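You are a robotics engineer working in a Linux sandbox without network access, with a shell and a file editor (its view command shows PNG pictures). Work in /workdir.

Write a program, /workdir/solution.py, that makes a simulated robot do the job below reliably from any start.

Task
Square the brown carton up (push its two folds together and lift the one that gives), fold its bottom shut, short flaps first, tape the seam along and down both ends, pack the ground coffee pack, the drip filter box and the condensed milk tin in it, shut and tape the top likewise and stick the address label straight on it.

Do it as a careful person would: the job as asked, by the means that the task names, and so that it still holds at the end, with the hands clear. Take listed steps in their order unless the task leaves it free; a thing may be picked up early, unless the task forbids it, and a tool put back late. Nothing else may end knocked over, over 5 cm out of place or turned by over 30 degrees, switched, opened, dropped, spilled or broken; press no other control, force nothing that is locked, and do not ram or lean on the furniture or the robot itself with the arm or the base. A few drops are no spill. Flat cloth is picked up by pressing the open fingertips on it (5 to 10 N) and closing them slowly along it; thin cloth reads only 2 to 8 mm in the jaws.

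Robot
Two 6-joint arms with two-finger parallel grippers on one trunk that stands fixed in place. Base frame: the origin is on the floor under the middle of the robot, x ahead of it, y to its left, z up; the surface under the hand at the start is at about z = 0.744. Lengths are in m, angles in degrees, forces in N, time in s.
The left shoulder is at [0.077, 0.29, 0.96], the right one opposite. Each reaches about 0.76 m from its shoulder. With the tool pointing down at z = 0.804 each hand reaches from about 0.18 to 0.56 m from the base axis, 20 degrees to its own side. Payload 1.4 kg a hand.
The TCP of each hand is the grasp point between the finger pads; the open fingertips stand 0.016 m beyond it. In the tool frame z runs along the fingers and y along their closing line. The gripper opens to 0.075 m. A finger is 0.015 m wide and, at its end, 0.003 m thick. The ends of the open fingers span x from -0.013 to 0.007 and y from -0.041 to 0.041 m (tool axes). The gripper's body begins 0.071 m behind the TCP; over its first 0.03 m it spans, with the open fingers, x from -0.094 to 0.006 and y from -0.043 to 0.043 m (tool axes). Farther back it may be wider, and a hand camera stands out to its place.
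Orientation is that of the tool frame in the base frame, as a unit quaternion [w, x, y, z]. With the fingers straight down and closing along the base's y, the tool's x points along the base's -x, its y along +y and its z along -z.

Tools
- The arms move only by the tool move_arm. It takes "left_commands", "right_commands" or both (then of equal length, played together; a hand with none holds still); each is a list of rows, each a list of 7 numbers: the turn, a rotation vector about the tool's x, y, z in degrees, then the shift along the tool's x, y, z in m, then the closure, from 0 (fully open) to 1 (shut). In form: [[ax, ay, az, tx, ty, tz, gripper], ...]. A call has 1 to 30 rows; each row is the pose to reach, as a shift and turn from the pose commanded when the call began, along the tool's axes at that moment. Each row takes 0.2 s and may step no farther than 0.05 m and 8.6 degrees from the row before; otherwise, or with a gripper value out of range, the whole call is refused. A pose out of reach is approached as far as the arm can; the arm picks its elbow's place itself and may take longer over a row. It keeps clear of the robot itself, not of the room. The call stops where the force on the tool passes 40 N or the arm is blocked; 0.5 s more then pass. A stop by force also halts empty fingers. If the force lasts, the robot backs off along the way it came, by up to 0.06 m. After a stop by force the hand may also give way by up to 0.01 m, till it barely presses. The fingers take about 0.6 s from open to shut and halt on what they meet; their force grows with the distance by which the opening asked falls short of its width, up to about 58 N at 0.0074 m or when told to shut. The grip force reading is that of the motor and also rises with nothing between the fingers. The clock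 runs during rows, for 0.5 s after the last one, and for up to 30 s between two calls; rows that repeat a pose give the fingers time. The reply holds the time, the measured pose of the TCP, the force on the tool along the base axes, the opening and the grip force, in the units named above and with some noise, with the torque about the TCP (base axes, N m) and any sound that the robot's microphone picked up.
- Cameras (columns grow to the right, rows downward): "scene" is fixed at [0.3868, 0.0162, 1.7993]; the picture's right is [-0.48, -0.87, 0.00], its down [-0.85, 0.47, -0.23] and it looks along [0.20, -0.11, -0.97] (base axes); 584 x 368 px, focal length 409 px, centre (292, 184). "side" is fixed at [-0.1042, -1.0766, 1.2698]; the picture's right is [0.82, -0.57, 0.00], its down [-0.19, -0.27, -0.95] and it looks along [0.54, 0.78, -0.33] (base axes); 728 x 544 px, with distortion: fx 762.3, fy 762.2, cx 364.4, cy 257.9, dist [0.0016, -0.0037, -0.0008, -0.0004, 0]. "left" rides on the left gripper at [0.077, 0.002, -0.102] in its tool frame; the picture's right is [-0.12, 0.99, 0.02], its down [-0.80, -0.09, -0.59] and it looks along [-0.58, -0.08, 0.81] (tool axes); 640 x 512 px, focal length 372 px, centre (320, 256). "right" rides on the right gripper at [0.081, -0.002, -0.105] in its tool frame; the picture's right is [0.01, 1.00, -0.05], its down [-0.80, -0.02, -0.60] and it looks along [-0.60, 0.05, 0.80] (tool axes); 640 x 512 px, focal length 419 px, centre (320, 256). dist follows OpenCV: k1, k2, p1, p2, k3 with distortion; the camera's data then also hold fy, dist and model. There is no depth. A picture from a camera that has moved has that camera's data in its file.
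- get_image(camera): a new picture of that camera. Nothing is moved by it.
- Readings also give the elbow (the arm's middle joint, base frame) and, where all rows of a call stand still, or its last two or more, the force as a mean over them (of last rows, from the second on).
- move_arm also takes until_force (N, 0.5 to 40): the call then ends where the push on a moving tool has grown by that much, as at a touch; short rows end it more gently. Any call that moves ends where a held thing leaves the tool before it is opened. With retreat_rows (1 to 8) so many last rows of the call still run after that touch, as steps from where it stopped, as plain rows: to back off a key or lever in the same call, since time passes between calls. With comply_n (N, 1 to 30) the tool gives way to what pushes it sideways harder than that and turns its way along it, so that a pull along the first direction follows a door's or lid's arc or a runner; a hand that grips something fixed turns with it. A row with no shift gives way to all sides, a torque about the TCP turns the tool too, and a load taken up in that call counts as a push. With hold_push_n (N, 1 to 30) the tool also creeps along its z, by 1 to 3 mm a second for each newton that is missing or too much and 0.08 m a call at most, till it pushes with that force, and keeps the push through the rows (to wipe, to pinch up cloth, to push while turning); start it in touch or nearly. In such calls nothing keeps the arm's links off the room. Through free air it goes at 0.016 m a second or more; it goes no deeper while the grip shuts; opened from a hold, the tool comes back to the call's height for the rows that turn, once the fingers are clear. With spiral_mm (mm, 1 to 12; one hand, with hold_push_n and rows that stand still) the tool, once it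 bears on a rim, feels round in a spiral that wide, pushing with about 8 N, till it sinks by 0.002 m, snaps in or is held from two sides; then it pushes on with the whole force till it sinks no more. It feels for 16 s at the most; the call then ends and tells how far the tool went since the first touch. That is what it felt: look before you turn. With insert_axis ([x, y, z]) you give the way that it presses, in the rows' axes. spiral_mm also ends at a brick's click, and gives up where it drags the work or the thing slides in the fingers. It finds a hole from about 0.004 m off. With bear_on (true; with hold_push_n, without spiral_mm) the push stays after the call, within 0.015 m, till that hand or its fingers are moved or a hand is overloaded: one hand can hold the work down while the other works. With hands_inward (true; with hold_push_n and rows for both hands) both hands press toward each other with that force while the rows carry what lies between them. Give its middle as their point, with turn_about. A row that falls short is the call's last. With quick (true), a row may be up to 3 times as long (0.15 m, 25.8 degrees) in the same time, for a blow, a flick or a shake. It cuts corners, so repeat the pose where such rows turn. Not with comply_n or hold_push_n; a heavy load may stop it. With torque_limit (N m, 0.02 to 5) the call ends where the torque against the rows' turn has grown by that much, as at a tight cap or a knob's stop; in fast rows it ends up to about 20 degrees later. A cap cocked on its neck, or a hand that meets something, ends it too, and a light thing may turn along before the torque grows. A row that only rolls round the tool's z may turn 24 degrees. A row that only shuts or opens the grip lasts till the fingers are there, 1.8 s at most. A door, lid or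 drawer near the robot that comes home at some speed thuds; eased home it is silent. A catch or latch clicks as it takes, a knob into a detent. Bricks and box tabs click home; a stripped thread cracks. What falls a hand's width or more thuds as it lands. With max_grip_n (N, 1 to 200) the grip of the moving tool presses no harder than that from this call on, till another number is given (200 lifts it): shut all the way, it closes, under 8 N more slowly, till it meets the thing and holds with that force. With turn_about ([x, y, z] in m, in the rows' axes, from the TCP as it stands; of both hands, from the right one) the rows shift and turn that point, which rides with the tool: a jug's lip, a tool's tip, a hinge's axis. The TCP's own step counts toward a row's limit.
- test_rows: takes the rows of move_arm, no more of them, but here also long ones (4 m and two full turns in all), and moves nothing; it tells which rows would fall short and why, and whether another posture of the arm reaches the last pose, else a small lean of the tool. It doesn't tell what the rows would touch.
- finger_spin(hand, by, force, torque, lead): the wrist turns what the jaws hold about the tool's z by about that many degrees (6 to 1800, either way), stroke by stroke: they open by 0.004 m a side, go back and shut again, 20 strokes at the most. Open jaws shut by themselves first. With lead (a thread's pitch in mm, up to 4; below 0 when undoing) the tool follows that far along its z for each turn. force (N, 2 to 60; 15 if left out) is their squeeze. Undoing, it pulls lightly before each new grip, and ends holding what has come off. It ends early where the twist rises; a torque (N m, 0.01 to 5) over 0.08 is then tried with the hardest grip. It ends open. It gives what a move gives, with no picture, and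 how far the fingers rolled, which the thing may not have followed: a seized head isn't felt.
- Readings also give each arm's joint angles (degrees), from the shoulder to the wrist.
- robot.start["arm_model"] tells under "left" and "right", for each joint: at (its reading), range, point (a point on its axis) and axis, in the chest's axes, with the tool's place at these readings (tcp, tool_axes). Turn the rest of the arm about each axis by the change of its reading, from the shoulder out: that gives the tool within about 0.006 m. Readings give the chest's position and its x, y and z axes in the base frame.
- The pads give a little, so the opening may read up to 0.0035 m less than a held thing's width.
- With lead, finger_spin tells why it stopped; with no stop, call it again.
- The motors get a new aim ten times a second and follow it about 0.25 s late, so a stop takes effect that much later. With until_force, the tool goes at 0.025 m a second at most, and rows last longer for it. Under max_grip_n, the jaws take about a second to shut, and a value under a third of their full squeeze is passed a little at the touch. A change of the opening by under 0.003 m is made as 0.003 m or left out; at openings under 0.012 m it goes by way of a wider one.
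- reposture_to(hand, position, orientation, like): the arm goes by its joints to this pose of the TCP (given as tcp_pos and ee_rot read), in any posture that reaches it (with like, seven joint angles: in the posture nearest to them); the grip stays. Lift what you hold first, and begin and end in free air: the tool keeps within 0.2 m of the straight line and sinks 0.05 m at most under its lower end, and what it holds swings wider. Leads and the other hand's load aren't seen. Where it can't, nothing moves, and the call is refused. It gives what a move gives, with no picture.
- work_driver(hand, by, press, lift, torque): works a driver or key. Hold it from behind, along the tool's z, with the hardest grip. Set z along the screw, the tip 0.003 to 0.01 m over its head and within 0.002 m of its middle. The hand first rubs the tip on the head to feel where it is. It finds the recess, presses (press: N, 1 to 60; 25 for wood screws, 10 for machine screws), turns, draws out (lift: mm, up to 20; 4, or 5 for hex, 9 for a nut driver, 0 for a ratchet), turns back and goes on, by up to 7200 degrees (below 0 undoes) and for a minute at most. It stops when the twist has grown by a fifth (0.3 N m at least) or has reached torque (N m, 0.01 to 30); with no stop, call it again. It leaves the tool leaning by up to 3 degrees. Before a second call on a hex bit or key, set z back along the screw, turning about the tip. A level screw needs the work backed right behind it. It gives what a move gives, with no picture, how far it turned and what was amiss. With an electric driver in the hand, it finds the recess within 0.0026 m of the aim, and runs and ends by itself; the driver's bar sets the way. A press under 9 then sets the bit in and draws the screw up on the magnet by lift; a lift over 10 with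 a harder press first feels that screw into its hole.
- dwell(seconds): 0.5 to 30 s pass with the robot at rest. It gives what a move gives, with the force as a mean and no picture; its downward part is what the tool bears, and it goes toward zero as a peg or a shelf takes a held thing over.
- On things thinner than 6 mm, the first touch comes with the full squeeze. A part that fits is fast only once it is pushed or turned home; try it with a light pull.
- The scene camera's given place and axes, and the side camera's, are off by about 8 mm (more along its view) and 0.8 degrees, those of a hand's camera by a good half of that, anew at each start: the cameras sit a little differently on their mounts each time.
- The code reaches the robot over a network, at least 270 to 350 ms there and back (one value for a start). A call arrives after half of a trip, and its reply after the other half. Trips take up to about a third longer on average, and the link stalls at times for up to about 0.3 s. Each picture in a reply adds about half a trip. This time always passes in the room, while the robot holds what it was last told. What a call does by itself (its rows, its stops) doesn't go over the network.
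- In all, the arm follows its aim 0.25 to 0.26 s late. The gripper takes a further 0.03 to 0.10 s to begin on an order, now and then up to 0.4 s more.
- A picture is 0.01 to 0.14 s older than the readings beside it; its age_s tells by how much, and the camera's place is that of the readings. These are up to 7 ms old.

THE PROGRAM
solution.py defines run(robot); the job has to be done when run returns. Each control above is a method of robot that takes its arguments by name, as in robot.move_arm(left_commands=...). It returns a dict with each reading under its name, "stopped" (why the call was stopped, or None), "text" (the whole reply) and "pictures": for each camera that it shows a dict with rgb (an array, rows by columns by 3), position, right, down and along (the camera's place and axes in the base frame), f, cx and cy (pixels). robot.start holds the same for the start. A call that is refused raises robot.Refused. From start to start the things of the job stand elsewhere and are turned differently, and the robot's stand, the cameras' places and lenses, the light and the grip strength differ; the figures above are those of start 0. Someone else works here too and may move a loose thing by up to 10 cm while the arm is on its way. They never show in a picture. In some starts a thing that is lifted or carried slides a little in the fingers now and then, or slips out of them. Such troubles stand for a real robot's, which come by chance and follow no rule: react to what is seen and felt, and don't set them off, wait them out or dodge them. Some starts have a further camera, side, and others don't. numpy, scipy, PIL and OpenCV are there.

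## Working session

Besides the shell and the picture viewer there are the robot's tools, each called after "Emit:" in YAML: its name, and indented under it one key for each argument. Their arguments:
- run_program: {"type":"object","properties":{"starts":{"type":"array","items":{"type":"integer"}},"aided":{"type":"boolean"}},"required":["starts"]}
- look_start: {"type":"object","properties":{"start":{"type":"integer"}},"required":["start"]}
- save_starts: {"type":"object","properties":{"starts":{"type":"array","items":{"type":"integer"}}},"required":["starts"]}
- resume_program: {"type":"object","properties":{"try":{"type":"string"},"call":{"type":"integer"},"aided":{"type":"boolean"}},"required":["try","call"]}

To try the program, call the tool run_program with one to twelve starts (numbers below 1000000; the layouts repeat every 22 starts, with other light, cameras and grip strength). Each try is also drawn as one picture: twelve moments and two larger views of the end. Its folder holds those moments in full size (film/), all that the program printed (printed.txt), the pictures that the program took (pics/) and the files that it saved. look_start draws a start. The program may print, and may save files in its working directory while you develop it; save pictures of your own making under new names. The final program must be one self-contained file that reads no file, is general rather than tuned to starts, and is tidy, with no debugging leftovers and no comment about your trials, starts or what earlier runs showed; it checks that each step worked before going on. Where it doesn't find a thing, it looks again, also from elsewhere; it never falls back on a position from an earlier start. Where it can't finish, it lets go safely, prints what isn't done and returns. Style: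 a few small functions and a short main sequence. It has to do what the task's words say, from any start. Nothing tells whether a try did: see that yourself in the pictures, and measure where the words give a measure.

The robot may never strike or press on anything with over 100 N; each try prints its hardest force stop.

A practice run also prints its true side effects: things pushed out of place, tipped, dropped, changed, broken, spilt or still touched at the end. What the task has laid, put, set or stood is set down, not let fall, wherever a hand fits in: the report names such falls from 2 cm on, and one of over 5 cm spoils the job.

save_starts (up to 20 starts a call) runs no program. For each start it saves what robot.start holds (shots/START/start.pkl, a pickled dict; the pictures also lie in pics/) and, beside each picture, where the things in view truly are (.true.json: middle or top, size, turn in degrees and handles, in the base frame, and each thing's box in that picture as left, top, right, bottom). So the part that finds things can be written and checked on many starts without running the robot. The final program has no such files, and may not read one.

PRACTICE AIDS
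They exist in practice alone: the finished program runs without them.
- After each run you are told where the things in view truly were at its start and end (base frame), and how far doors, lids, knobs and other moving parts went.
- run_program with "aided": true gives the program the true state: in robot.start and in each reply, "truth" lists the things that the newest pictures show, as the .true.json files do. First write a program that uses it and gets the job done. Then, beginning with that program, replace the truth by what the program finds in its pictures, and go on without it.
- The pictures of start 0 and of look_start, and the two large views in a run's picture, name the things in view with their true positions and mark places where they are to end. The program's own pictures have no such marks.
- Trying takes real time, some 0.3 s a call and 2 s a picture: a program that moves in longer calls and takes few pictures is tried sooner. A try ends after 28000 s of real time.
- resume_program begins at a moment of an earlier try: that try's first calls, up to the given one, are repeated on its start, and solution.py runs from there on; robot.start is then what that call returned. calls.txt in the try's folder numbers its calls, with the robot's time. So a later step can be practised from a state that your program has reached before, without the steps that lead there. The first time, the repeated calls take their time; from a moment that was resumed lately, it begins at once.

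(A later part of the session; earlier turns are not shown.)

```bash
cd /workdir && cat src/m_label.py src/f_cell.py src/h_handling.py
```

```text
# ---------------------------------------------------------------- labelling

LABEL_PLACE = level(0, 0.03, 0.002, -90)


def laying(box, way, angle, up=0.0):
    """The left hand as it holds the label, raised by an angle, with its far end over its place."""
    return box @ LABEL_PLACE @ placing(POINT, [0, 0.057, up] - 0.099 * turn(-angle * X) @ Y, turn(-27 * X) @ axes(Y, way * X))


def peel_label(cell):
    """Pinches the label's free end and draws it off the feeder; returns which way round the hand is."""
    left, label = cell.left, find_label(cell)
    grips = [(label @ Pose((0, -0.056, 0), turn(-tilt * X) @ axes(Y, way * X)), way) for tilt in (25, 30, 35, 40) for way in (-1, 1)]
    others = cell.obstacles("feeder")
    (grip, way), merit = best_of(grips, lambda pair: min(grip_merit(cell, left, pair[0], others), 0.6, reach_merit(
        cell, left, laying(cell.carton, pair[1], 35, 0.04), laying(cell.carton, pair[1], 4))))
    NOTE("label grip", way, merit)
    left.fly(left.eased(grip @ Pose(-0.07 * Z) + 0.08 * Z), 0.5)
    shift = left.settle(grip @ Pose(-0.05 * Z))
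    seen, _, quality = match([cell.look(left), cell.look()], label_shape, [[label]])
    CLOSE(label, seen, quality)
    expect(seen.distance(label)[0] < 0.02, "the label has been moved")
    left.go(grip + shift + 0.003 * Z, speed=0.04)
    left.jaws(SHUT, max_grip_n=200)
    back = -0.03 * label.R[:, 1]
    left.go(left.aim + back + 0.01 * Z, left.aim + 2 * back + 0.07 * Z, speed=0.03)
    SNAP('v')
    lift(left, 0.08)
    NOTE("peeled", cell.look(left) is None)
    return way


def dab(cell, x, y):
    """Presses the right fingertips on a point of the carton's top."""
    right = cell.right
    above, touching = map(right.eased, stroke(cell.carton, RIGHT_TILT, (x, 0.025), (x, 0.004), y=y))
    return [above, touching, right.pressing(touching, -5 * Z), touching, above]


def stick_label(cell):
    """Lays the label on the carton and presses it on; tells whether it is seen to lie straight there."""
    left, right = cell.arms
    locate_carton(cell, carton_shape(SHORT, 90, 90))
    place = cell.carton @ LABEL_PLACE
    seen, _, quality = match([cell.look(), cell.look(right)], lambda: label_shape()[:1], [[place]])
    CLOSE(place, seen, quality)
    if quality > 0.3 and seen.distance(place)[0] < 0.06:
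        if seen.distance(place)[1] > 8:
            print("The label does not lie straight.")
        return True
    way, box = peel_label(cell), cell.carton
    left.fly(laying(box, way, 35, 0.04), speed=0.12)
    SNAP('w')
    left.go(*[laying(box, way, angle) for angle in (35, 25, 15, 8, 4)], speed=0.03)
    above, *press, lifted, _ = dab(cell, 0.04, 0.03)
    right.fly(above + 0.04 * Z, SHUT)
    right.go(*press, speed=0.04)
    SNAP('x')
    left.jaws(0.85)
    left.go(left.aim - 0.04 * box.R[:, 0], speed=0.03)
    cell.park(left)
    right.go(lifted, above, *[pose for x in (0.04, 0, -0.045) for y in (0.008, 0.052) for pose in dab(cell, x, y)], speed=0.06)
    lift(right, 0.08)
    return False


# ---------------------------------------------------------------- the workplace

MAP_STEP = 0.006
PARK = {"left": np.array([2, -35, 100, 80, 90, 0.0]), "right": np.array([-20, -35, 100, 80, 90, 0.0])}


class Cell:
    """The robot and what it knows of its workplace."""

    def __init__(self, robot):
        self.robot = robot
        self.arms = self.left, self.right = Arm(robot, "left"), Arm(robot, "right")
        self.left.pair = self.right.pair = self.arms
        self.scene_error = np.zeros(6)
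        self.random = np.random.default_rng(0)  # for places to look from
        self.table = 0.74
        self.carton = None
        self.tones = {}  # by camera
        self.pictures = []  # of the last survey
        self.things = {}  # what stands on the table, by name
        self.fixtures = [TRUNK]  # what the arms themselves have to keep clear of
        self.edge = self.free = None  # the table's front edge, and the distance to what else lies on it
        self.missed = Pose()  # where a close look last failed to show a thing
        self.stations = {}  # where the carton and the gun are to be, by step
        self.slant = {"front": 0, "back": 0}  # how far the long flaps lean in when let go

    @property
    def idle(self):
        return [arm for arm in self.arms if not arm.busy]

    def park(self, *arms):
        move({arm: arm.swing(PARK[arm.side]) for arm in arms or self.arms})
        for arm in arms or self.arms:
            arm.resync()

    def look(self, arm=None):
        """A picture from an arm's camera, or else from the scene camera, with the arms masked."""
        if arm:
            picture = arm.look()
            solids = arm_solids(arm)[:3] + arm_solids(self.left if arm is self.right else self.right)
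        else:
            picture = Picture(self.robot.get_image(camera="scene")["pictures"]["scene"])
            picture.pose = picture.told.nudged(self.scene_error)
            solids = arm_solids(self.left) + arm_solids(self.right)
        picture.hidden = picture.cover([*solids, TRUNK.corners()], 3)
        picture.shades -= self.tones.get(arm, 0)
        return picture

    def survey(self, point):
        """Pictures of a place from the scene camera and from the idle hands, drawn back."""
        move({arm: [*arm.swing(arm.facing(point)), OPEN] for arm in self.idle})
        self.pictures = [self.look(arm) for arm in (None, *self.idle)]
        return self.pictures

    def doubt(self, name, pose):
        """A last look has not shown a thing at its pose: stops, unless it was found there anew after such a look."""
        missed, self.missed = self.missed, pose
        expect(missed.distance(pose)[0] < 0.01, f"the {name} has been moved")

    def room(self, points):
        """How far points are from the loose things that are no part of the job."""
        cells = np.moveaxis((points - ground_grid(0, 1)[0, 0])[..., :2] / MAP_STEP, -1, 0)
        return ndimage.map_coordinates(self.free, cells, order=1)

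    def inboard(self, points):
        """How far points are inside the table's front edge."""
        return self.edge.inverse()(points)[..., 0]

    def obstacles(self, *but):
        return self.fixtures + [thing for name, thing in self.things.items() if name not in but]


@contextmanager
def holding(arm):
    """Meanwhile the arm is left where it is, on the carton."""
    arm.busy = True
    try:
        yield
    finally:
        arm.busy = False


def calibrate(cell):
    """Finds the flat carton and, with it as a target, the errors of the arms and cameras."""
    cell.left.error, cell.right.error = np.zeros((2, 17))
    cell.tones = {}
    cell.park()
    scene = cell.look()
    carton = find_flat(scene, cell.table)
    scene_matches = match_flat(scene, carton, (6, 4, 3), (15, 1))
    views, tips = {}, {}
    for arm in cell.arms:
        pictures = []
        for q in [arm.facing(carton.p), *viewpoints(arm, carton, 9, cell.random), arm.facing(carton.p + 0.2 * arm.sign * -Y)]:
            with suppress(Stopped):
                arm.go(*arm.swing(q), OPEN, OPEN)
            pictures.append(cell.look(arm))
        cell.park(arm)
        tips[arm] = find_fingertips(arm, pictures)
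        for picture in pictures:
            picture.hidden = cv2.dilate(picture.hidden, np.ones((31, 31)))
        matched = [(picture, match_flat(picture, carton, (70, 45, 25, 12, 6, 4, 3), (20, 4))) for picture in pictures]
        views[arm] = [view for view in matched if len(view[1][0]) > 45]
        expect(len(views[arm]) > 3, "the hand cameras did not make out the carton")
    cell.carton, cell.scene_error = fit_errors(cell.arms, views, tips, (scene, scene_matches), carton)
    cell.table = cell.carton.p[2]
    cell.tones = {arm: tone_of([picture for picture, _ in views[arm]], cell.carton) for arm in cell.arms}
    cell.tones[None] = tone_of([scene], cell.carton)
    cell.things["carton"] = FLAT.at(cell.carton)


def front_edge(pictures, middle):
    """The line, as a pose with x inward, along which the dark floor gives way to the lighter, bluer table."""
    tabletops = [np.where((np.abs(picture.shades[..., 0]) > 0.25) | (picture.hidden > 0), np.nan,
                          picture.shades[..., 2].clip(-0.6, 0.2) - 2 * picture.shades[..., 0]) for picture in pictures]
    grid, best = np.mgrid[-0.36:-0.05:0.005, -0.6:0.6:0.01, 0:1].T[0], (-np.inf,)
    for yaw in range(-60, 61):
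        frame = level(*middle, yaw)
        views = np.concatenate([picture.sample(top, frame(grid)) for picture, top in zip(pictures, tabletops)])
        steps = np.nansum((views[:, 4:] - views[:, :-4]).clip(-0.3, 0.3), 0)
        best = max(best, (steps.max(), yaw, grid[0, steps.argmax() + 3, 0]))
    return level(*middle, best[1]) @ Pose(best[2] * X)


def side_wall(pictures, edge):
    """The wall at the table's left end, where the table gives way to a warmer grey."""
    grid = np.mgrid[0.02:0.5:0.01, 0.46:0.86:0.01, 0:1].T[0]
    warmth = np.nanmedian(np.hstack([picture.sample(np.where(picture.hidden, np.nan, picture.shades[..., 0]), edge(grid))
                                     for picture in pictures]), 1)
    return WALL.at(edge @ Pose(grid[np.nan_to_num(warmth[4:] - warmth[:-4]).argmax() + 1, 0, 1] * Y))


def map_table(cell):
    """Finds the table's front edge, the wall, the leaflet and the loose things that have to be kept clear of."""
    grid = ground_grid(cell.table, MAP_STEP)
    pictures = cell.survey(np.array([0.35, -0.6, cell.table])) + cell.survey(np.array([0.45, 0.13, cell.table]))[1:]
    views = [picture.sample(np.where(picture.hidden[..., None], np.nan, picture.shades), grid) for picture in pictures]
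    warm, lime, _ = np.where(np.isnan(views[0]), views[2], views[0]).transpose(2, 0, 1)
    coloured = (grid[..., 1] < -0.4) & ((warm > 0.6) & (lime > 0.12) | (warm < -0.22))
    cell.free = ndimage.distance_transform_edt(~ndimage.binary_opening(coloured, np.ones((4, 4)))) * MAP_STEP
    cell.edge = front_edge(pictures, cell.carton(FLAT_MIDDLE * X))
    cell.fixtures = [TRUNK, side_wall(pictures, cell.edge)]
    leaflet, _, quality = match(pictures, leaflet_shape, [[cell.edge @ place for place in places((0.3, 0.55, 0.05), (-0.4, 0.4, 0.05), 0, (0, 1))]])
    SEEN("leaflet", leaflet @ Pose(0.0965 * X), (), quality)
    if quality > 0.2:
        cell.fixtures.append(LEAFLET.at(leaflet))


# ---------------------------------------------------------------- picking and placing

HOVER = Pose(-0.045 * Z)


def best_of(candidates, *merits):
    """The candidate whose lowest merit is highest, and that merit; cheap merits come first."""
    best, highest = None, -np.inf
    for lowest, candidate in sorted(((merits[0](entry), entry) for entry in candidates), key=lambda pair: -pair[0]):
        for merit in merits[1:]:
            if lowest > highest:
                lowest = min(lowest, merit(candidate))
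        if lowest > highest:
            best, highest = candidate, lowest
    return best, highest


def places(xs, ys, z, yaws):
    return [level(x, y, z, yaw) for x in np.arange(*xs) for y in np.arange(*ys) for yaw in range(*yaws)]


def reach_merit(cell, arm, *poses):
    """Above 0 where the arm can take these poses, clear of the trunk and the leaflet; 1 with room to spare."""
    reach = arm.margin(*poses) / 12 - 0.2
    if reach < 0:
        return reach
    return min(reach, clearance(np.concatenate([arm_beads(arm, pose) for pose in poses]), cell.fixtures) / 0.02 - 1.6, 1)


def grip_merit(cell, arm, pose, obstacles):
    """Above 0 where the open hand can come down to this pose; 1 where it has room and reach to spare."""
    reach = reach_merit(cell, arm, pose, pose @ HOVER)
    return reach if reach < 0 else min(reach, clearance(pose(HAND_POINTS), obstacles) / 0.015 - 0.2)


def pick(cell, arm, name, shape, pose, grip, force):
    """Takes hold of a thing after a last look from close by; returns the thing's pose."""
    arm.fly(arm.eased(pose @ grip + 0.2 * Z), OPEN, arm.eased(pose @ grip @ HOVER + 0.06 * Z))
    shift = arm.settle(pose @ grip @ HOVER)
    picture = cell.look(arm)
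    depth = picture.pose.inverse()(pose.p)[2]
    picture.hidden |= picture.cover([thing.corners() for thing in cell.obstacles(name) if picture.pose.inverse()(thing.pose.p)[2] < depth])
    seen, _, quality = match([picture], shape, [[pose]])
    CLOSE(pose, seen, quality)
    if quality < 0.3 or (seen @ grip).distance(pose @ grip)[0] > 0.02:
        cell.doubt(name, pose)
        seen = pose
    elif seen.distance(pose)[1] > 10:
        seen = pose + ((seen @ grip).p - (pose @ grip).p)
    arm.go(seen @ grip @ Pose(-0.04 * Z) + shift, seen @ grip + shift, speed=0.05)
    arm.jaws(SHUT, max_grip_n=force)
    expect(0.012 < arm.gap < 0.07, "the grip missed")
    arm.origin = arm.aim
    return seen


def let_go(arm):
    arm.origin, arm.load = None, Arm.load
    if arm.gap > EMPTY:
        arm.jaws(OPEN)
    arm.go(arm.eased(arm.aim @ HOVER), arm.eased(arm.aim @ HOVER + 0.12 * Z))


def lift(arm, rise):
    arm.go(*[arm.eased(arm.aim + share * rise * Z) for share in (0.2, 0.6, 1)], speed=0.1)


def set_down(arm, pose, over):
    """Carries what the arm holds to a tool pose, passing that high over it."""
    lift(arm, max(pose.p[2] + over - arm.aim.p[2], 0))
    arm.fly(arm.eased(pose + over * Z), speed=0.13)
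    arm.go(arm.eased(pose + 0.025 * Z), speed=0.1)
    arm.go(pose, speed=0.04)
    let_go(arm)


def retreat(cell):
    """Has the idle hands put back what they hold and rise clear."""
    for arm in cell.idle[::-1] * 2:
        with suppress(Stopped):
            if arm.origin:
                set_down(arm, arm.origin, 0.21)
            elif arm.aim.p[2] < cell.table + 0.26:
                if arm is cell.left and cell.slant["front"] > 50:
                    lift(arm, 0.07)  # straight up, or the rising flaps would take the carton along
                let_go(arm)


def insist(step, cell, *args, tries=7):
    """Repeats a step till it tells that it is done, drawing back whenever it is stopped."""
    reason = "it did not work"
    for _ in range(tries):
        try:
            if done := step(cell, *args):
                return done
        except Stopped as stop:
            reason = stop
            NOTE("STOPPED", step.__name__, stop)
            retreat(cell)
            if any(arm.origin for arm in cell.idle):
                break
    raise Failed(reason)


def top_grips(thing, leans, offsets=(0,)):
    """Ways to hold a thing by its top, in its own frame, for each lean along and across the jaws."""
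    spins = [spin for spin in range(0, 360, 30 if thing.is_round else 90)
             if thing.is_round or thing.half[1 - spin % 180 // 90] < max(0.033, thing.half[:2].min() + 0.002)]
    return [Pose(turn(spin * Z) @ [off, 0, thing.half[2] - 0.007], turn(spin * Z) @ turn(across * X) @ turn(along * Y) @ DOWN)
            for off in offsets for spin in spins for along, across in leans]


def pick_goods(cell, arm, name, grip):
    thing = cell.things[name]
    parts = [(colour, corners - thing.half * Z, weight)
             for colour, corners, weight in goods_shape(GOODS[name].colour)(*2 * thing.half)]
    cell.park(cell.left if arm is cell.right else cell.right)
    pick(cell, arm, name, lambda: parts, thing.pose, grip, GOODS[name].grip)


def plan_shift(cell, name, wish):
    """An arm, its grip and a free place of high `wish` to which it can bring one of the goods."""
    thing, obstacles = cell.things[name], cell.obstacles(name)
    foot = thing.pose.inverse()(thing.foot())

    def merit(place):
        points = place(foot)
        room = min(cell.inboard(points).min() / 0.035 - 0.2, cell.room(points).min() / 0.03 - 1,
                   clearance(points, obstacles) / 0.02 - 0.5)
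        return min(room, wish(place)) if room > 0 else room

    free = places((0.26, 0.7, 0.025), (-0.3, 0.3, 0.025), thing.pose.p[2], (0, 180, 20))
    free = sorted(((merit(place), place) for place in free), key=lambda pair: -pair[0])[:60]
    free += [(merit, place @ level(0, 0, 0, 180)) for merit, place in free]
    leans = [(along, across) for along in (0, 12, -12, 24, -24, 36, -36) for across in (0, 8, -8, 16, -16)]
    best = (0, None, None, None)
    for arm in cell.arms:
        for grip in top_grips(thing, leans, (0, 0.025, -0.025) if thing.half.max() > 0.045 else (0,)):
            upright = grip.R[2, 2] ** 2 * (1 - 2 * abs(grip.R[2, 1])) * (1 - 15 * np.hypot(*grip.p[:2]))
            first = grip_merit(cell, arm, thing.pose @ grip, obstacles)
            for merit, place in free:
                if min(first, merit) * upright > best[0]:
                    merit = min(first, merit, grip_merit(cell, arm, place @ grip, obstacles)) * upright
                    best = max(best, (merit, arm, grip, place), key=lambda entry: entry[0])
    return best[1:]


def shift_goods(cell, name, wish):
    """Tries to move one of the goods to a place of high `wish`; tells whether there was a way to."""
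    arm, grip, place = plan_shift(cell, name, wish)
    if arm:
        pick_goods(cell, arm, name, grip)
        set_down(arm, place @ grip, 0.1)
    return bool(arm)


def gun_grip(way, lean=22):
    """The hand on the gun's handle, its camera toward the nose (1) or away from it (-1)."""
    return Pose((-0.2 if lean > 15 else -0.208, 0.032, -0.004), axes(turn(-lean * Y) @ -Z, way * X))


GUN_GRIPS = [gun_grip(way, lean) for lean in (22, 10, 34, 0) for way in (1, -1)]


def carrying_grip(cell, gun, goal):
    """The grip that serves best at two poses of the gun, and its merit."""
    return best_of(GUN_GRIPS, lambda grip: min(grip_merit(cell, cell.right, pose @ grip, cell.obstacles("gun")) for pose in (gun, goal)))


def take_gun(cell, gun, grip):
    """Grips the gun with the right hand; returns the hand's pose in the gun's frame."""
    arm = cell.right
    held = pick(cell, arm, "gun", gun_shape, gun, grip, 200).inverse() @ arm.pose
    held.p[1] = grip.p[1]
    arm.load = (5.6, held.inverse()([-0.1, 0.05, 0]))
    return held


def bring_gun(cell, station):
    """Lays the gun at one of its stations; returns its pose once it is seen to lie there."""
    gun, goal = find_gun(cell), cell.stations[station]
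    if GUN.at(gun).pose.is_near(GUN.at(goal).pose, 0.022, 10):
        return gun
    set_down(cell.right, goal @ take_gun(cell, gun, carrying_grip(cell, gun, goal)[0]), 0.06)
    return None


def plan_gun_rest(cell, gun, zones):
    """A place out of the zones, if possible its own, at which the gun can be taken for taping."""
    foot, middle = GUN.foot(), GUN.at(gun).pose
    foot = foot[(foot[:, 0] > -0.17) | (np.abs(foot[:, 1] - 0.032) < 0.02)]

    def room(place):
        points = place(foot)
        metres, degrees = middle.distance(GUN.at(place).pose)
        return min(cell.inboard(points).min() / 0.03, cell.room(points).min() / 0.03 - 0.3,
                   clearance(points, zones + cell.fixtures) / 0.04, 1 if place is gun else 0.8 - metres - degrees / 900)

    rests = places((0, 0.62, 0.025), (-0.8, -0.38, 0.025), gun.p[2], (-180, 180, 10))
    slack = max(0.7 - carrying_grip(cell, gun, gun)[1], 0)
    return best_of([gun] + [place @ GUN.pose.inverse() for place in rests], room,
                   lambda place: grip_merit(cell, cell.right, place @ GUN_GRIPS[0], cell.fixtures + zones),
                   lambda place: carrying_grip(cell, gun, place)[1] + slack)
```

```bash
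cd /workdir && cat dev/final.py dev/b.sh dev/ed.py src/z_dev.py; cat dev/dry2.py; ls dev; cat src/e_things.py
```

```text
import glob,re
s=''.join(open(f).read() for f in sorted(glob.glob('/workdir/src/*.py')) if 'z_dev' not in f)
s=re.sub(r'^ *(SNAP|MARK|SEEN|CLOSE|NOTE)\(.*\n','',s,flags=re.M).replace('cell.held = ','')
s=re.sub(r'\b(quality|merit)_\b','_',s)
open('/workdir/solution.py','w').write(s.rstrip()+'\n'); compile(s,'s','exec'); print(s.count('\n'),'lines')
#!/bin/bash
# build dev/sol.py from src; with stdin text -> experiment solution.py
cd /workdir; cat src/*.py > dev/sol.py
if [ "$1" = x ]; then { echo "import sys; sys.path.insert(0,'/workdir/dev')"; echo "for m in ('sol','harness','exp','stub'): sys.modules.pop(m,None)"; echo "from sol import *"; echo "from harness import *"; cat; } > solution.py; fi
import glob
def _f(f): return glob.glob('/workdir/src/'+f[0]+'_*.py')[0]
def sub(f,a,b,n=1):
    f=_f(f); s=open(f).read(); assert a in s,(f,a); open(f,'w').write(s.replace(a,b) if n==0 else s.replace(a,b,n))
def cut(f,a,b,new):
    f=_f(f); s=open(f).read(); i=s.index(a); j=s.index(b,i) if b else len(s); open(f,'w').write(s[:i]+new+s[j:])
def SNAP(*a): pass
def MARK(*a): pass
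def SEEN(*a): pass
def CLOSE(*a): pass
def NOTE(*a): pass
"""whole job on an ideal robot and world; prints the worst margins by step"""
from p2 import *
import sol; from exp import balls,gapb
REC=[]
def fmove(ways,speed=.18,spin=36,**o):
    import traceback
    fn=[f for f in traceback.extract_stack() if f.filename.endswith('sol.py') and f.name not in('go','fly','settle','lift','jaws')][-1]
    for row in plan_rows(ways,.18,36):
        for a in ways:
            a.aim,a.grip=row[a]; a.wanted=np.clip(a.solve(a.aim),JOINT_LOW,JOINT_HIGH); a.reading=a.command=a.chain(a.wanted)[0]; a.gap=.003 if fn.name=='pinch' else .055
        REC.append((f'{fn.name}:{fn.lineno}',{x:x.aim for x in a.pair},list(ways)))
    return 'rip'
sol.move=fmove; sol.expect_unmoved=lambda *a:None; sol.span=lambda c:.355; sol.is_taped_=sol.is_taped
class FP:
    pose=Pose(); hidden=0; shades=np.zeros((2,2,3)); cover=lambda *a:0
    def sample(s,im,P): return np.array([0,1,1,0.])[:,None]+0*P[...,0]
sol.Cell.look=lambda *a:FP()
sol.holds_shut=lambda c:True; sol.sight_roller=lambda c,h:c.right.go(rolling(c,h,END,TOP,0,15,off=.035)) or h
W={}
sol.match=lambda pics,shape,g,*a:(g[0][0],(),W.get('q',1))
def fcarton(c,shape,*g,least=0):
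    c.survey(c.carton.p)
    if W.pop('no',0): return False
    if g: c.carton=g[0]
    k=shape()[0][1]; c.things['carton']=Thing(c.carton@Pose((k.min(0)+k.max(0))/2),np.ptp(k,axis=0)); return True
sol.find_carton=fcarton
def fturn(c,d,*g): fcarton(c,carton_shape(d),*g); return round(np.degrees(np.arccos(c.carton.R[2,2].clip(-1,1))))
sol.locate_turned=fturn
def seen(c,k,f): c.survey(c.things[k].pose.p); return f(c.things[k])
sol.find_goods=lambda c,n:seen(c,n,lambda t:t); sol.find_gun=lambda c:seen(c,'gun',lambda t:t.pose@GUN.pose.inverse()); sol.find_label=lambda c:seen(c,'feeder',lambda t:t.pose@FEEDER.pose.inverse())
f=lambda p:I([*p.p[:2]*1000,heading(p.R[:,0])])
def wrapf(name,after):
    o=getattr(sol,name)
    def g(*a): r=o(*a); after(r,*a); return r
    g.__name__=name; setattr(sol,name,g)
OUT=[]
def a1(r,c,st): c.things['gun']=GUN.at(c.stations[st])
wrapf('bring_gun',a1)
def a2(r,c,n,w): W['shift']=r; OUT.append(n[:4]+(':NONE' if not r[0] else ':'+r[0].side[0]+f(r[2])))
wrapf('plan_shift',a2)
def a3(r,c,n,w):
    if r: c.things[n].pose=W['shift'][2]
wrapf('shift_goods',a3)
def a4(r,c,g): c.carton=g
wrapf('drag_flat',a4)
wrapf('plan_squaring',lambda r,c:OUT.append(f'flat {f(r[0])} m{r[1]:.2f}'))
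wrapf('plan_gun_rest',lambda r,*a:OUT.append(f'rest {f(GUN.at(r[0]).pose)} m{r[1]:.2f}'))
wrapf('slide',lambda r,c,g,y,*a:y or OUT.append('slide '+f(g)))
sol.NOTE=lambda k,*a:OUT.append(f'{k} {a[-1]:.2f}') if k in('raising','label grip') and a[-1]<.3 else k=='STOPPED' and OUT.append(f'STOP {a}')
def worst(c):
    w={}
    def up(k,v,lim,at):
        if v<lim: w[k]=min(w.get(k,(9e9,)),(round(v),at))
    for at,poses,moving in REC:
        B={a:balls(a,a.chain(np.clip(a.joints(p),JOINT_LOW,JOINT_HIGH))[0]) for a,p in poses.items()}
        up('arms',gapb(*B.values())*1000,-8,at)
        for a in moving:
            q=a.joints(poses[a]); m=np.minimum(q-JOINT_LOW,JOINT_HIGH-q); up(f'{a.side[0]}q{m.argmin()}',m.min(),-1,at)
            for k,t,lim in [('trunk',TRUNK,-14)]+[('wall' if t.half[0]>.5 else 'leaf',t,-8) for t in c.fixtures[1:]]+[('feed',c.things['feeder'],-12)]: up(a.side[0]+k,(t.distances(B[a][8:-2,:3])-B[a][8:-2,3]).min()*1000,lim,at)
    REC.clear(); return ' '.join(f'{k}{v}@{at}' for k,(v,at) in w.items())
def go(s):
    c,T,pic=pickle.load(open('/workdir/dev/lay.pkl','rb'))[s]; OUT.clear(); t=time.time()
    c.fixtures.append(WALL.at(c.edge@Pose([.61,.65,.64,.67,.65,.65,.58,.72,.7,.68,.54,.63,.55,.63,.68,.62,.65,.59,.65,.59,.65,.61][s%22]*Y-.01*Y)))
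    for n,(_,step,*args) in list(zip(NAMES,sol.job()))[1:]:
      try:
        if n=='tube': W['no']=1; step(c,*args); c.carton=c.carton@Pose(-.04*X)@LYING
        elif n in('inverted','upright'): step(c,*args); c.carton=c.stations[args[0]]+args[1]*Z
        elif n=='lying': step(c); c.carton=c.stations['tip']@Pose(.024*Y)@LYING
        elif n=='label': W['q']=0; step(c); W['q']=1
        else: insist(step,c,*args)
      except Failed as e: OUT.append(f'FAILED {e}')
      w=worst(c)
      if w: OUT.append(f'[{n}: {w}]')
    return f'{s} ({time.time()-t:.0f}s) '+'; '.join(OUT)
if __name__=='__main__':
    from multiprocessing import Pool
    for r in Pool(2).map(go,[int(x) for x in sys.argv[1:]] or list(pickle.load(open('/workdir/dev/lay.pkl','rb')))): print(r)
__pycache__
b.sh
b1.py
b2.py
b3.py
b4.py
b5.py
b6.py
cal.pkl
cal1.py
cal1b.py
cal2.pkl
cal2.py
cal2_a.pkl
cal2b.py
cal3.py
cal4.py
cal5.py
cal6.py
cal7.py
cal_a.pkl
dry.py
dry2.py
e1.py
ed.py
exp.py
final.py
g1.py
g2.py
harness.py
lay.pkl
lb.py
lg.sh
lib.py
lk.py
mont.py
ov.py
p1.py
p2.py
p3.py
p4.py
p5.py
reg.py
reg2.py
ro.py
s1.py
s2.py
s20.py
s21.py
s22.py
s23.py
s24.py
s25.py
s26.py
s27.py
s3.py
s4.py
s5.py
s6.py
s7.py
s8.py
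s9.py
show.sh
sol.py
sq.py
sq2.py
src_082
st1.py
stub.py
sum.sh
t1.py
t2.py
t3.py
t4.py
t5.py
t6.py
tips.py
top.py
tr.py
util.py
wall.py
# ---------------------------------------------------------------- things and the room between them

class Thing:
    """A box, or an upright cylinder, about the origin of its pose."""

    def __init__(self, pose, size, is_round=False):
        self.pose, self.half, self.is_round = pose, np.array(size) / 2, is_round

    def at(self, frame):
        return Thing(frame @ self.pose, 2 * self.half, self.is_round)

    def corners(self):
        return self.pose(box_corners(*np.outer(self.half, (-1, 1))))

    def foot(self):
        """Points all over its underside."""
        x, y = (np.linspace(-half, half, int(half / 0.016) + 2) for half in self.half[:2])
        return self.pose(np.stack(np.meshgrid(x, y, -self.half[2]), -1).reshape(-1, 3))

    def distances(self, points):
        off = np.abs(self.pose.inverse()(points))
        if self.is_round:
            off = np.linalg.norm(off[..., :2], axis=-1, keepdims=True) * X + off * Z
        return np.linalg.norm(np.maximum(off - self.half, 0), axis=-1)


def clearance(points, things, each=False):
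    distances = np.min([thing.distances(points) for thing in things], 0)
    return distances if each else distances.min()


FLAP, LONG, SHORT = 0.076, 0.179, 0.105  # a flap; the height of the carton's opening with its other end open, and shut
# Besides looks: the grip in N, the hand's place along the carton, its lean (about the carton's x and y),
# and the height over the table below which its wrist or camera would meet the flaps.
Goods = namedtuple("Goods", "colour size grip place lean lowest")
GOODS = {"ground coffee pack": Goods("brown", (0.115, 0.054, 0.046), 15, 0.005, (18, 0, 0), 0.04),
         "drip filter box": Goods("yellow", (0.059, 0.059, 0.066), 10, -0.062, (-13, 2, 0), 0.076),
         "condensed milk tin": Goods("blue", (0.057, 0.057, 0.06), 25, 0.012, (-13, -4, 0), 0.066)}
TRUNK = Thing(Pose((0, 0, 0.88)), (0.3, 0.84, 0.06))
WALL = Thing(Pose((0.2, 0.25, 0.5)), (2, 0.5, 2))
GUN = Thing(Pose((-0.141, 0.05, 0)), (0.307, 0.125, 0.058))
FEEDER = Thing(Pose((0, 0.014, -0.0375)), (0.12, 0.142, 0.075))
LEAFLET = Thing(Pose((0.067, 0, 0.132), turn(27 * Y)), (0.03, 0.45, 0.33))
FLAT = Thing(Pose((0.0755, 0, 0.0065)), (0.373, 0.254, 0.013))
HAND_POINTS = np.concatenate([filled(part, 7) for part in hand_solids(Pose(), OPENING)])
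HAND_POINTS = HAND_POINTS[np.unique(HAND_POINTS // 0.012, axis=0, return_index=True)[1]]
```

```bash
cd /workdir && cat src/g_seeing.py src/l_pack.py
```

```text
# ---------------------------------------------------------------- finding things

# Lowest and highest shades: warmth against the table's, greenness and lightness against the card's.
COLOURS = {"card": ((0.3, -0.09, -1.6), (1.2, 0.11, 0.8)),
           "yellow": ((0.5, 0.09, -1.2), (9, 9, 9)),
           "tape": ((0.9, -0.05, -9), (9, 9, 0)),
           "brown": ((0.17, -0.25, -9), (1.2, -0.03, 9)),
           "red": ((0.45, -9, -9), (9, -0.24, 9)),
           "blue": ((-9, -9, -1.9), (-0.17, 9, 0)),
           "metal": ((0.07, -0.12, -1.0), (0.36, 0.06, 9)),
           "dark": ((-0.4, -9, -9), (0.25, 9, -0.4)),
           "paper": ((0.04, -0.15, 0.13), (0.4, 0.1, 9)),
           "white": ((-0.1, -0.15, 0.2), (0.33, 0.08, 9))}
SOFTNESS = np.float32([0.1, 0.03, 0.12])


def likeness(picture, colour):
    """From 1 on this colour to -1 on grey; about 0 on other colours and behind the arms."""
    if colour == "tin":
        return np.maximum(likeness(picture, "blue"), likeness(picture, "metal"))
    low, high = np.float32(COLOURS[colour])
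    like = (np.minimum(picture.shades - low, high - picture.shades) / SOFTNESS).min(2)
    like = np.clip(like, np.where(picture.shades[..., 0] > 0.35, -0.25, -1), 1)
    if colour == "card":
        like = np.maximum(like, 1.5 * ndimage.binary_fill_holes(ndimage.binary_closing(like > 0, iterations=3)) - 1)
    return cv2.morphologyEx(np.float32(like), cv2.MORPH_CLOSE, np.ones((3, 3))) * (1 - picture.hidden)


def running_sum(image):
    return np.pad(image, 1).cumsum(1)


def sum_within(sums, pixels):
    """Sum of an image, given by its running sums, over the convex hull of these pixels."""
    a = cv2.convexHull(np.float32(pixels))[:, 0]
    b = np.roll(a, 1, 0)
    top, bottom = np.clip([a[:, 1].min(), a[:, 1].max()], -1, len(sums))
    rows = top + (bottom - top) * np.arange(0.5, 60)[:, None] / 60
    share = (rows - a[:, 1]) / (b[:, 1] - a[:, 1] + 1e-6)
    columns = a[:, 0] + share * (b[:, 0] - a[:, 0])
    beside = 1e9 * (np.abs(share - 0.5) > 0.5) * (1 + np.abs(columns))
    ends = np.c_[(columns + beside).min(1), (columns - beside).max(1)]
    values = ndimage.map_coordinates(sums, [rows.repeat(2, 1) + 1, np.clip(ends + 0.5, 0, 9999)], order=1, mode="nearest")
    return (values[:, 1] - values[:, 0]).mean() * (bottom - top)


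def match(pictures, shape, guesses, form=(), leeway=()):
    """Slides a shape over the table, from the best of each group of guesses, till it covers most of its colours.

    `shape(*form)` lists convex parts as (colour, corners, weight). Returns pose, form and quality (1 at best).
    """
    sums = [{colour: running_sum(likeness(picture, colour)) for colour, _, _ in shape(*form)} for picture in pictures]

    def area(guess, pose, form, sums=sums):
        parts = [(colour, pose(corners), weight, guess(corners.mean(0))) for colour, corners, weight in shape(*form)]
        return sum(weight * sum_within(table[colour], picture.project(corners))
                   * ((middle - picture.pose.p) @ picture.pose.R[:, 2] / picture.f) ** 2
                   for picture, table in zip(pictures, sums) for colour, corners, weight, middle in parts)

    def refine(guess):
        def varied(x):
            return Pose(guess.p + np.r_[x[:2], 0] / 100, turn(6 * x[2] * Z) @ guess.R), form + x[3:] * leeway

        x = np.zeros(3 + len(form))
        for step in (1.5, -0.4):
            x = minimize(lambda x: sum(x[3:] ** 2 + (x[3:] / 2) ** 8) - 1e4 * area(guess, *varied(x)), x, method="Nelder-Mead",
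                         options=dict(initial_simplex=np.r_[[x], x + step * np.eye(len(x))], xatol=0.03, fatol=0.05)).x
        return varied(x)

    starts = [max(group, key=lambda guess: area(guess, guess, form)) for group in guesses]
    pose, form = max(map(refine, starts), key=lambda fit: area(fit[0], *fit))
    seen = [dict.fromkeys(sums[0], running_sum(1.0 - picture.hidden)) for picture in pictures]
    return pose, form, area(pose, pose, form) / (area(pose, pose, form, seen) + 5e-4)


def spots(pictures, colour, z, mark, allowed, yaws):
    """Level poses at height z that have their point `mark` where most of a colour shows."""
    grid = ground_grid(z + mark[2], MAP_STEP)
    votes = sum(np.nan_to_num(picture.sample(likeness(picture, colour).clip(0), grid)) for picture in pictures)
    votes = np.where(allowed(grid), ndimage.gaussian_filter(votes, 0.017 / MAP_STEP), -9)
    peaks = (votes == ndimage.maximum_filter(votes, 9)) & (votes >= min(votes.max(), 0.4 * votes.max()))
    return [[level(*place, yaw) @ Pose(-mark) for yaw in yaws] for place in grid[peaks][np.argsort(-votes[peaks])[:4]]]


HUB = np.array([-0.105, 0.059, 0.027])
RING = np.array([turn(angle * Z) @ X for angle in range(0, 360, 20)])


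def goods_shape(colour):
    """Shape of a box of one colour, or of the blue tin, standing on its frame's origin."""
    def box(length, width, height):
        return [(colour, box_corners((-0.5, 0.5), (-0.5, 0.5), (0, 1)) * [length, width, height], 1)]

    def tin(length, _, height):
        lid = RING * length / 2 + height * Z
        return [("tin", np.r_[lid, lid * [1, 1, 0]], 1), (colour, np.r_[lid, lid * [1, 1, 0.25]], 0.5), (colour, lid, -0.5)]

    return tin if colour == "blue" else box


def gun_shape():
    """The tape gun's frame lies in its roller: x from the handle to the nose, y to the side of the roll."""
    return [("red", RING * 0.036 + HUB, 1),
            ("red", box_corners((-0.294, -0.175), (0.021, 0.043), (-0.015, 0.015)), 1)]


def label_shape():
    """The white label on its dark feeder."""
    label = box_corners((-0.038, 0.038), (-0.057, 0.057), (0,))
    return [("white", label, 1), ("dark", label, -0.4),
            ("dark", np.r_[label, box_corners((-0.052, 0.052), (-0.03, 0.08), (-0.07, -0.005))], 0.4)]


def leaflet_shape():
    """The leaning sheet, and the bare table before it."""
    return [("paper", np.array([(x, y, z) for x, z in ((0, 0), end) for y in (-0.21, 0.21)]), weight)
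            for end, weight in (((0.134, 0.265), 1), ((-0.06, 0), -1))]


def flat_shape(_=0.0):
    return [("card", box_corners((-0.109, 0.26), (-0.125, 0.125), (0.003, 0.011)), 1)]


def carton_shape(depth, front=0, back=0):
    """Shape, by its skew, of the carton that reaches `depth` under its opening and whose long flaps lean in."""
    rims = [(side * (0.077 - FLAP * np.sin(np.radians(angle))), FLAP * np.cos(np.radians(angle)))
            for side, angle in ((-1, front), (1, back))]
    corners = np.r_[box_corners((-0.112, 0.112), (-0.077, 0.077), (-depth, 0.002)), [(x, *rim) for x in (-0.11, 0.11) for rim in rims]]
    play = 4 if depth == LONG and not back else 1.2
    return lambda skew=0.0: [("card", (corners + 0.075 * Y) @ [X, turn(-play * (1.5 + skew) * Z) @ Y, Z] - 0.075 * Y, 1)]


def on_table(cell, points):
    """Whether points lie over the table, and neither at nor behind the leaflet."""
    before = points[..., None, :] - np.arange(0, 0.3, 0.05)[:, None] * cell.edge.R[:, 0]
    return (cell.inboard(points) > 0) & (clearance(before, cell.fixtures, each=True).min(-1) > 0.03)


def seek(cell, name, place, finder):
    """Surveys a place, and then from other postures, till the finder makes the thing out."""
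    for shift in ((0, 0, 0), (0.1, 0.15, 0), (-0.1, -0.15, 0), (0, 0.3, 0), (0, -0.3, 0)):
        found = finder(cell.survey(np.add(place, shift)))
        if found:
            return found
    raise Failed(f"the {name} was not found")


def find_goods(cell, name):
    """Finds one of the goods on the table and notes it down."""
    colour, size = GOODS[name].colour, GOODS[name].size
    others = cell.obstacles(*GOODS)

    def allowed(grid):
        return ((np.hypot(grid[..., 0] - 0.42, grid[..., 1]) < 0.5) & (cell.room(grid) > 0.02) & on_table(cell, grid)
                & (clearance(grid - 0.025 * Z, others, each=True) > 0.012))

    def finder(pictures):
        guesses = spots(pictures, colour, cell.table, 0.03 * Z, allowed, range(0, 180, 20))
        pose, form, quality = match(pictures, goods_shape(colour), guesses, size, 0.008)
        SEEN(name, pose, form, quality)
        return quality > 0.17 and Thing(pose + form[2] / 2 * Z, form[[0, 0, 2]] if colour == "blue" else form, colour == "blue")

    place = cell.things[name].pose.p if name in cell.things else (0.45, 0.13, cell.table)
    cell.things[name] = seek(cell, name, place, finder)
    return cell.things[name]


def find_gun(cell):
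    def finder(pictures):
        guesses = spots(pictures, "red", cell.table + 0.029, HUB, lambda grid: grid[..., 1] < 0.1, range(0, 360, 10))
        pose, _, quality = match(pictures, gun_shape, guesses)
        SEEN("red tape gun", pose @ Pose((-0.141, 0.05, 0)), (), quality)
        return quality > 0.45 and pose

    gun = seek(cell, "tape gun", cell.things["gun"].pose.p if "gun" in cell.things else (0.42, -0.48, cell.table), finder)
    cell.things["gun"] = GUN.at(gun)
    return gun


def find_label(cell):
    """The label on its feeder; its y axis points away from the free end."""
    def finder(pictures):
        guesses = spots(pictures, "white", cell.table + 0.075, 0 * Z,
                        lambda grid: on_table(cell, grid) & (grid[..., 1] < 0.4), range(-170, 0, 20))
        pose, _, quality = match(pictures, label_shape, guesses)
        SEEN("address label", pose, (), quality)
        return quality > 0.45 and pose

    label = seek(cell, "label", cell.things["feeder"].pose.p if "feeder" in cell.things else (0.6, 0.1, cell.table), finder)
    cell.things["feeder"] = FEEDER.at(label)
    return label


def without_gun(cell, pictures):
    """The pictures with the gun's tape, which looks like card, masked."""
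    gun = cell.things["gun"].pose @ GUN.pose.inverse()
    roll = (RING[:, None] * 0.058 + [HUB, HUB * [1, 1, -1]]).reshape(-1, 3)
    for picture in pictures:
        picture.hidden |= picture.cover([gun(roll), gun(box_corners((-0.06, 0.02), (-0.015, 0.05), (-0.025, 0.025)))])
    return pictures


def find_carton(cell, shape, *guesses, least=0.68):
    """Looks for the carton in one shape, where it was or else near the guesses; notes its pose if it is there."""
    guesses = [[Pose(guess.p + shift, turn(yaw * Z) @ guess.R) for yaw in (-20, 0, 20)
                for shift in box_corners((-0.07, 0, 0.07), (-0.07, 0, 0.07), (0,))] for guess in guesses or [cell.carton]]
    pose, skew, quality = match(without_gun(cell, cell.survey(cell.carton.p)), shape, guesses, (0.0,), 1.0)
    SEEN("carton", pose, skew, quality)
    if quality > least:
        corners = shape()[0][1]
        cell.carton, cell.things["carton"] = pose, Thing(pose @ Pose((corners.min(0) + corners.max(0)) / 2), np.ptp(corners, axis=0))
    return quality > least


def locate_carton(cell, shape, *guesses):
    expect(find_carton(cell, shape, *guesses, least=0.45), "the carton does not look as it should")


def locate_turned(cell, depth, *guesses):
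    """Finds the carton and returns the tilt of its mouth: its top is dark at 0 degrees, plain at 90 and taped at 180."""
    locate_carton(cell, carton_shape(depth), *guesses)
    box = cell.things["carton"]
    foot = level(*box.pose.p[:2], cell.table, heading(cell.carton.R[:, 0]))
    top = foot(np.mgrid[-0.08:0.09:0.02, -0.04:0.05:0.01, 0:1].T[0] + np.ptp(box.corners()[:, 2]) * Z)
    stripes = np.array([picture.sample(picture.shades, top).mean(1) for picture in cell.pictures])
    tilt = 0 if np.nanmean(stripes[..., 2]) < -0.27 else 180 if np.nanmax(np.ptp(stripes[..., 0], axis=1)) > 0.25 else 90
    if abs(cell.carton.R[2, 2] - turn(tilt * X)[2, 2]) > 0.5:
        height = 0.077 if tilt == 90 else (FLAP + depth) / 2
        locate_carton(cell, carton_shape(depth), foot @ placing((FLAP - depth) / 2 * Z, height * Z, turn(tilt * X)))
    return tilt


def expect_unmoved(cell, shape):
    """Checks that the scene camera still shows the carton where it was found."""
    pose, _, quality = match(without_gun(cell, [cell.look()]), shape, [[cell.carton]])
    CLOSE(cell.carton, pose, quality)
    if pose.distance(cell.carton)[0] > 0.022:
        cell.doubt("carton", cell.carton)


# ---------------------------------------------------------------- packing

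FLOOR = 0.0075


def stow(cell, name, grip):
    """Takes one of the goods with the right hand and sets it down in the carton."""
    arm, goods, thing = cell.right, GOODS[name], cell.things[name]
    tilt = turn(goods.lean) @ DOWN
    foot = thing.at(Pose(R=tilt) @ (thing.pose @ grip).inverse()).corners()[:, 2].min()

    def over(share, height):
        """Tool pose this high over the thing's place, and that share of the way to its wall."""
        place = (goods.place * (0.5 + share / 2), share * y, max(FLOOR - foot, goods.lowest) + height - SHORT)
        return arm.eased(cell.carton @ Pose(place, tilt))

    pick_goods(cell, arm, name, grip)
    y = np.sign(goods.lean[0]) * (0.058 - arm.gap / 2)
    lift(arm, 0.21)
    arm.fly(over(0.3, 0.2), speed=0.12)
    expect_unmoved(cell, carton_shape(SHORT))
    arm.go(over(0.3, 0.14), over(0.5, 0.09), over(1, 0.05), speed=0.08)
    arm.go(over(1, 0), speed=0.04)
    SNAP('s')
    expect(arm.gap > 0.03 and arm.pose.p[2] < arm.aim.p[2] + 0.018, f"the {name} did not reach the carton's floor")
    arm.origin = None
    del cell.things[name]
    arm.jaws(max(1 - (arm.gap + 0.012) / OPENING, OPEN))
    arm.go(over(0.8, 0.045), speed=0.06)
    arm.go(over(0.3, 0.11), over(0.3, 0.18))


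def pack(cell, name):
    """Brings one of the goods within the right hand's reach, or into the carton; tells whether it is in."""
    if name not in cell.things:
        return True
    locate_carton(cell, carton_shape(SHORT))
    thing = find_goods(cell, name)
    obstacles, grips = cell.obstacles(name), top_grips(thing, [(0, 0)])

    def best_grip(place):
        return best_of(grips, lambda grip: grip_merit(cell, cell.right, place @ grip, obstacles))

    grip, merit = best_grip(thing.pose)
    if merit > 0:
        stow(cell, name, grip)
    elif not shift_goods(cell, name, lambda place: best_grip(place)[1]):
        raise Failed(f"the {name} cannot be brought within reach")
    return name not in cell.things
```

```bash
cd /workdir && cat dev/sq2.py; python3 dev/sq2.py '08*'; cd dev; cat lb.py; python3 lb.py '08*'
```

```text
import glob,re,sys,numpy as np
for run in [r for a in sys.argv[1:] for r in sorted(glob.glob('/workdir/runs/'+a))]:
    L=open(run+'/log.txt').read(); L=L[max(L.find('MARK room'),0):]; L=L[:L.find('MARK tube')].split('\n'); out=[]
    P=lambda l:np.array(re.search(r'\[(-?\d+),(-?\d+),(\d+) yaw (-?\d+)',l).groups(),float)
    for i,l in enumerate(L):
        if 'SEEN carton' in l and '[' in l: last=P(l)
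        if l.startswith('   q ['):
            a=np.array([np.cos(np.radians(last[3])),np.sin(np.radians(last[3]))]); H=[x for x in L[:i] if x[:1]=='#'][-3:]
            R=lambda x,h:np.array(re.search(h+r' (-?\d+),(-?\d+),(\d+)',x).groups(),float)
            f=np.array(re.search(r'F=(-?\d+),(-?\d+)',H[1]).groups(),float)
            d=np.array(re.search(r"d=(-?\d+),(-?\d+)",H[1]).groups(),float); out.append(f"lag{d@a:.1f} yaw{last[3]:.0f} slid{-(P(l)-last)[:2]@a:.0f} F{f@a:.0f} span{(R(H[1],'r')-R(H[0],'l'))[:2]@a:.0f}>{(R(H[2],'r')-R(H[2],'l'))[:2]@a:.0f} dz{R(H[2],'r')[2]-R(H[1],'r')[2]:.0f}")
    print(run.split('start')[1],' | '.join(out),'->',last[[0,1,3]].astype(int))
62  -> [ 377 -275  -49]
46 lag6.0 yaw-106 slid11 F6 span388>373 dz-1 -> [ 436 -158 -105]
50 lag2.9 yaw-108 slid15 F3 span387>372 dz1 -> [ 467 -111 -110]
52 lag1.0 yaw-95 slid15 F4 span387>373 dz-1 -> [ 428 -137  -98]
54 lag3.6 yaw-114 slid13 F4 span386>373 dz2 -> [ 472  -21 -115]
56 lag3.2 yaw-105 slid12 F5 span386>373 dz0 -> [ 434  -83 -105]
57  -> [ 291 -195 -116]
58 lag6.1 yaw-105 slid8 F6 span388>374 dz-1 -> [ 423 -170 -106]
62 lag1.1 yaw-97 slid14 F4 span386>371 dz-1 -> [ 450 -132  -98]
70 lag2.7 yaw-116 slid13 F4 span386>374 dz1 -> [ 438  -83 -116]
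73 lag0.0 yaw-97 slid17 F3 span384>370 dz0 -> [ 464 -132  -97]
75 lag2.0 yaw-100 slid12 F5 span385>371 dz-1 -> [ 446 -122 -102]
77 lag-0.1 yaw-85 slid16 F4 span386>371 dz0 -> [466 -84 -84]
78 lag1.4 yaw-117 slid17 F3 span384>372 dz3 -> [ 449  -29 -117]
79  -> [ 320 -198 -113]
81 lag5.0 yaw-110 slid9 F7 span385>372 dz0 -> [ 448  -74 -110]
82 lag2.1 yaw-100 slid14 F6 span385>371 dz1 -> [ 464  -96 -100]
83 lag2.2 yaw-106 slid15 F4 span385>371 dz1 -> [ 451 -125 -107]
85 lag1.9 yaw-93 slid13 F4 span386>371 dz-1 -> [455 -73 -92]
86 lag0.0 yaw-107 slid16 F1 span382>371 dz1 -> [ 476  -50 -108]
87 lag5.1 yaw-103 slid9 F7 span385>371 dz0 -> [ 433 -154 -103]
100 lag0.4 yaw-113 slid12 F2 span383>333 dz23 | lag-0.9 yaw-113 slid7 F1 span382>331 dz24 | lag3.4 yaw-113 slid15 F4 span386>373 dz2 -> [ 452   -9 -113]
101 lag0.0 yaw-114 slid14 F2 span385>336 dz23 | lag1.9 yaw-112 slid14 F4 span382>371 dz2 -> [ 425  -38 -112]
123 lag-0.9 yaw-114 slid17 F1 span383>337 dz21 | lag-0.9 yaw-114 slid9 F1 span382>335 dz20 | lag-0.9 yaw-114 slid15 F2 span382>335 dz21 | lag0.4 yaw-113 slid18 F0 span384>337 dz21 | lag-1.3 yaw-112 slid10 F2 span382>335 dz23 | lag-0.6 yaw-112 slid19 F1 span383>370 dz2 -> [ 445   -1 -114]
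88 lag1.0 yaw-86 slid18 F4 span387>373 dz0 -> [440 -72 -87]
89 lag4.0 yaw-90 slid12 F6 span386>372 dz0 -> [450 -69 -91]
93 lag1.9 yaw-105 slid15 F4 span386>372 dz1 -> [ 445 -124 -105]
from p2 import *
import re,os
tiles=[]
for run in [r for a in sys.argv[1:] for r in sorted(glob.glob('/workdir/runs/'+a))]:
    L=open(run+'/log.txt').read(); i=L.find('NOTE label grip')
    if i<0: continue
    m=re.search(r'CLOSE.*\n#\d+ l \S+ (\S+) .*\n#(\d+) l \S+ (\S+) F=\S+,(\S+)',L[i:]); S=pickle.load(open(f'{run}/st/state_{m[2]}.pkl','rb')); c=pickle.loads(S['cell']); t=S['T']['address label']
    lab=level(*(t['centre']+S['gauge']),t['yaw']).inverse(); E=pickle.load(open(f'{run}/st/state_end.pkl','rb'))['T']
    mid=(np.array(E['brown carton']['centre'])+E['brown carton back wall']['centre'])/2
    print(run.split('start')[1],I(lab(c.left.pose(POINT))*1000),m[1][2:-2].split(',')[2],m[3][2:-2].split(',')[2],'F'+m[4],'on',I(level(*mid,E['brown carton']['yaw']).inverse()(E['address label']['centre'])[:2]*1000),I([wrap(E['address label']['yaw']-E['brown carton']['yaw'],90)]),end=' | ')
    m=re.search(r'#(\d+) .*\n  NOTE peeled',L)
    if m: tiles.append(cv2.resize(cv2.imread(f'{run}/{int(m[1])+1}_p_left.png'),None,fx=.45,fy=.45))
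tiles.append(cv2.resize(cv2.imread('/workdir/runs/083_start100/733_p_left.png'),None,fx=.45,fy=.45))
cv2.imwrite('/workdir/pics/m.png',np.hstack(tiles[-4:]))
46 3,-41,-2 1 9 F7 on -5,34 -1 | 50 5,-40,-1 1 10 F6 on -1,31 -3 | 52 -1,-41,1 3 9 F4 on -4,31 0 | 54 4,-41,0 1 10 F4 on 1,32 -2 | 58 3,-41,-4 2 6 F4 on -6,33 -1 | 62 5,-42,-3 1 8 F5 on -1,37 -1 | 70 4,-38,-3 0 9 F6 on -4,34 -1 | 73 8,-42,-2 1 9 F5 on -6,37 -2 | 75 6,-37,-4 1 7 F4 on -8,39 0 | 77 2,-40,-6 2 5 F4 on -9,34 -1 | 78 4,-42,-4 2 7 F5 on -5,34 -1 | 81 4,-40,-2 1 8 F5 on -2,34 -2 | 82 1,-41,-2 2 9 F4 on -3,30 0 | 83 6,-38,-4 0 7 F4 on -3,31 0 | 85 0,-38,-5 1 4 F2 on -6,28 -1 | 86 8,-36,-3 1 9 F5 on 1,34 -1 | 87 0,-43,-1 2 9 F6 on -7,31 0 | 100 6,-42,-1 3 10 F1 on -394,43 3 | 88 2,-42,-6 3 4 F3 on -17,29 0 | 89 2,-39,-3 1 8 F6 on -3,31 -1 | 93 0,-41,-4 4 6 F2 on -3,33 1 | 
```

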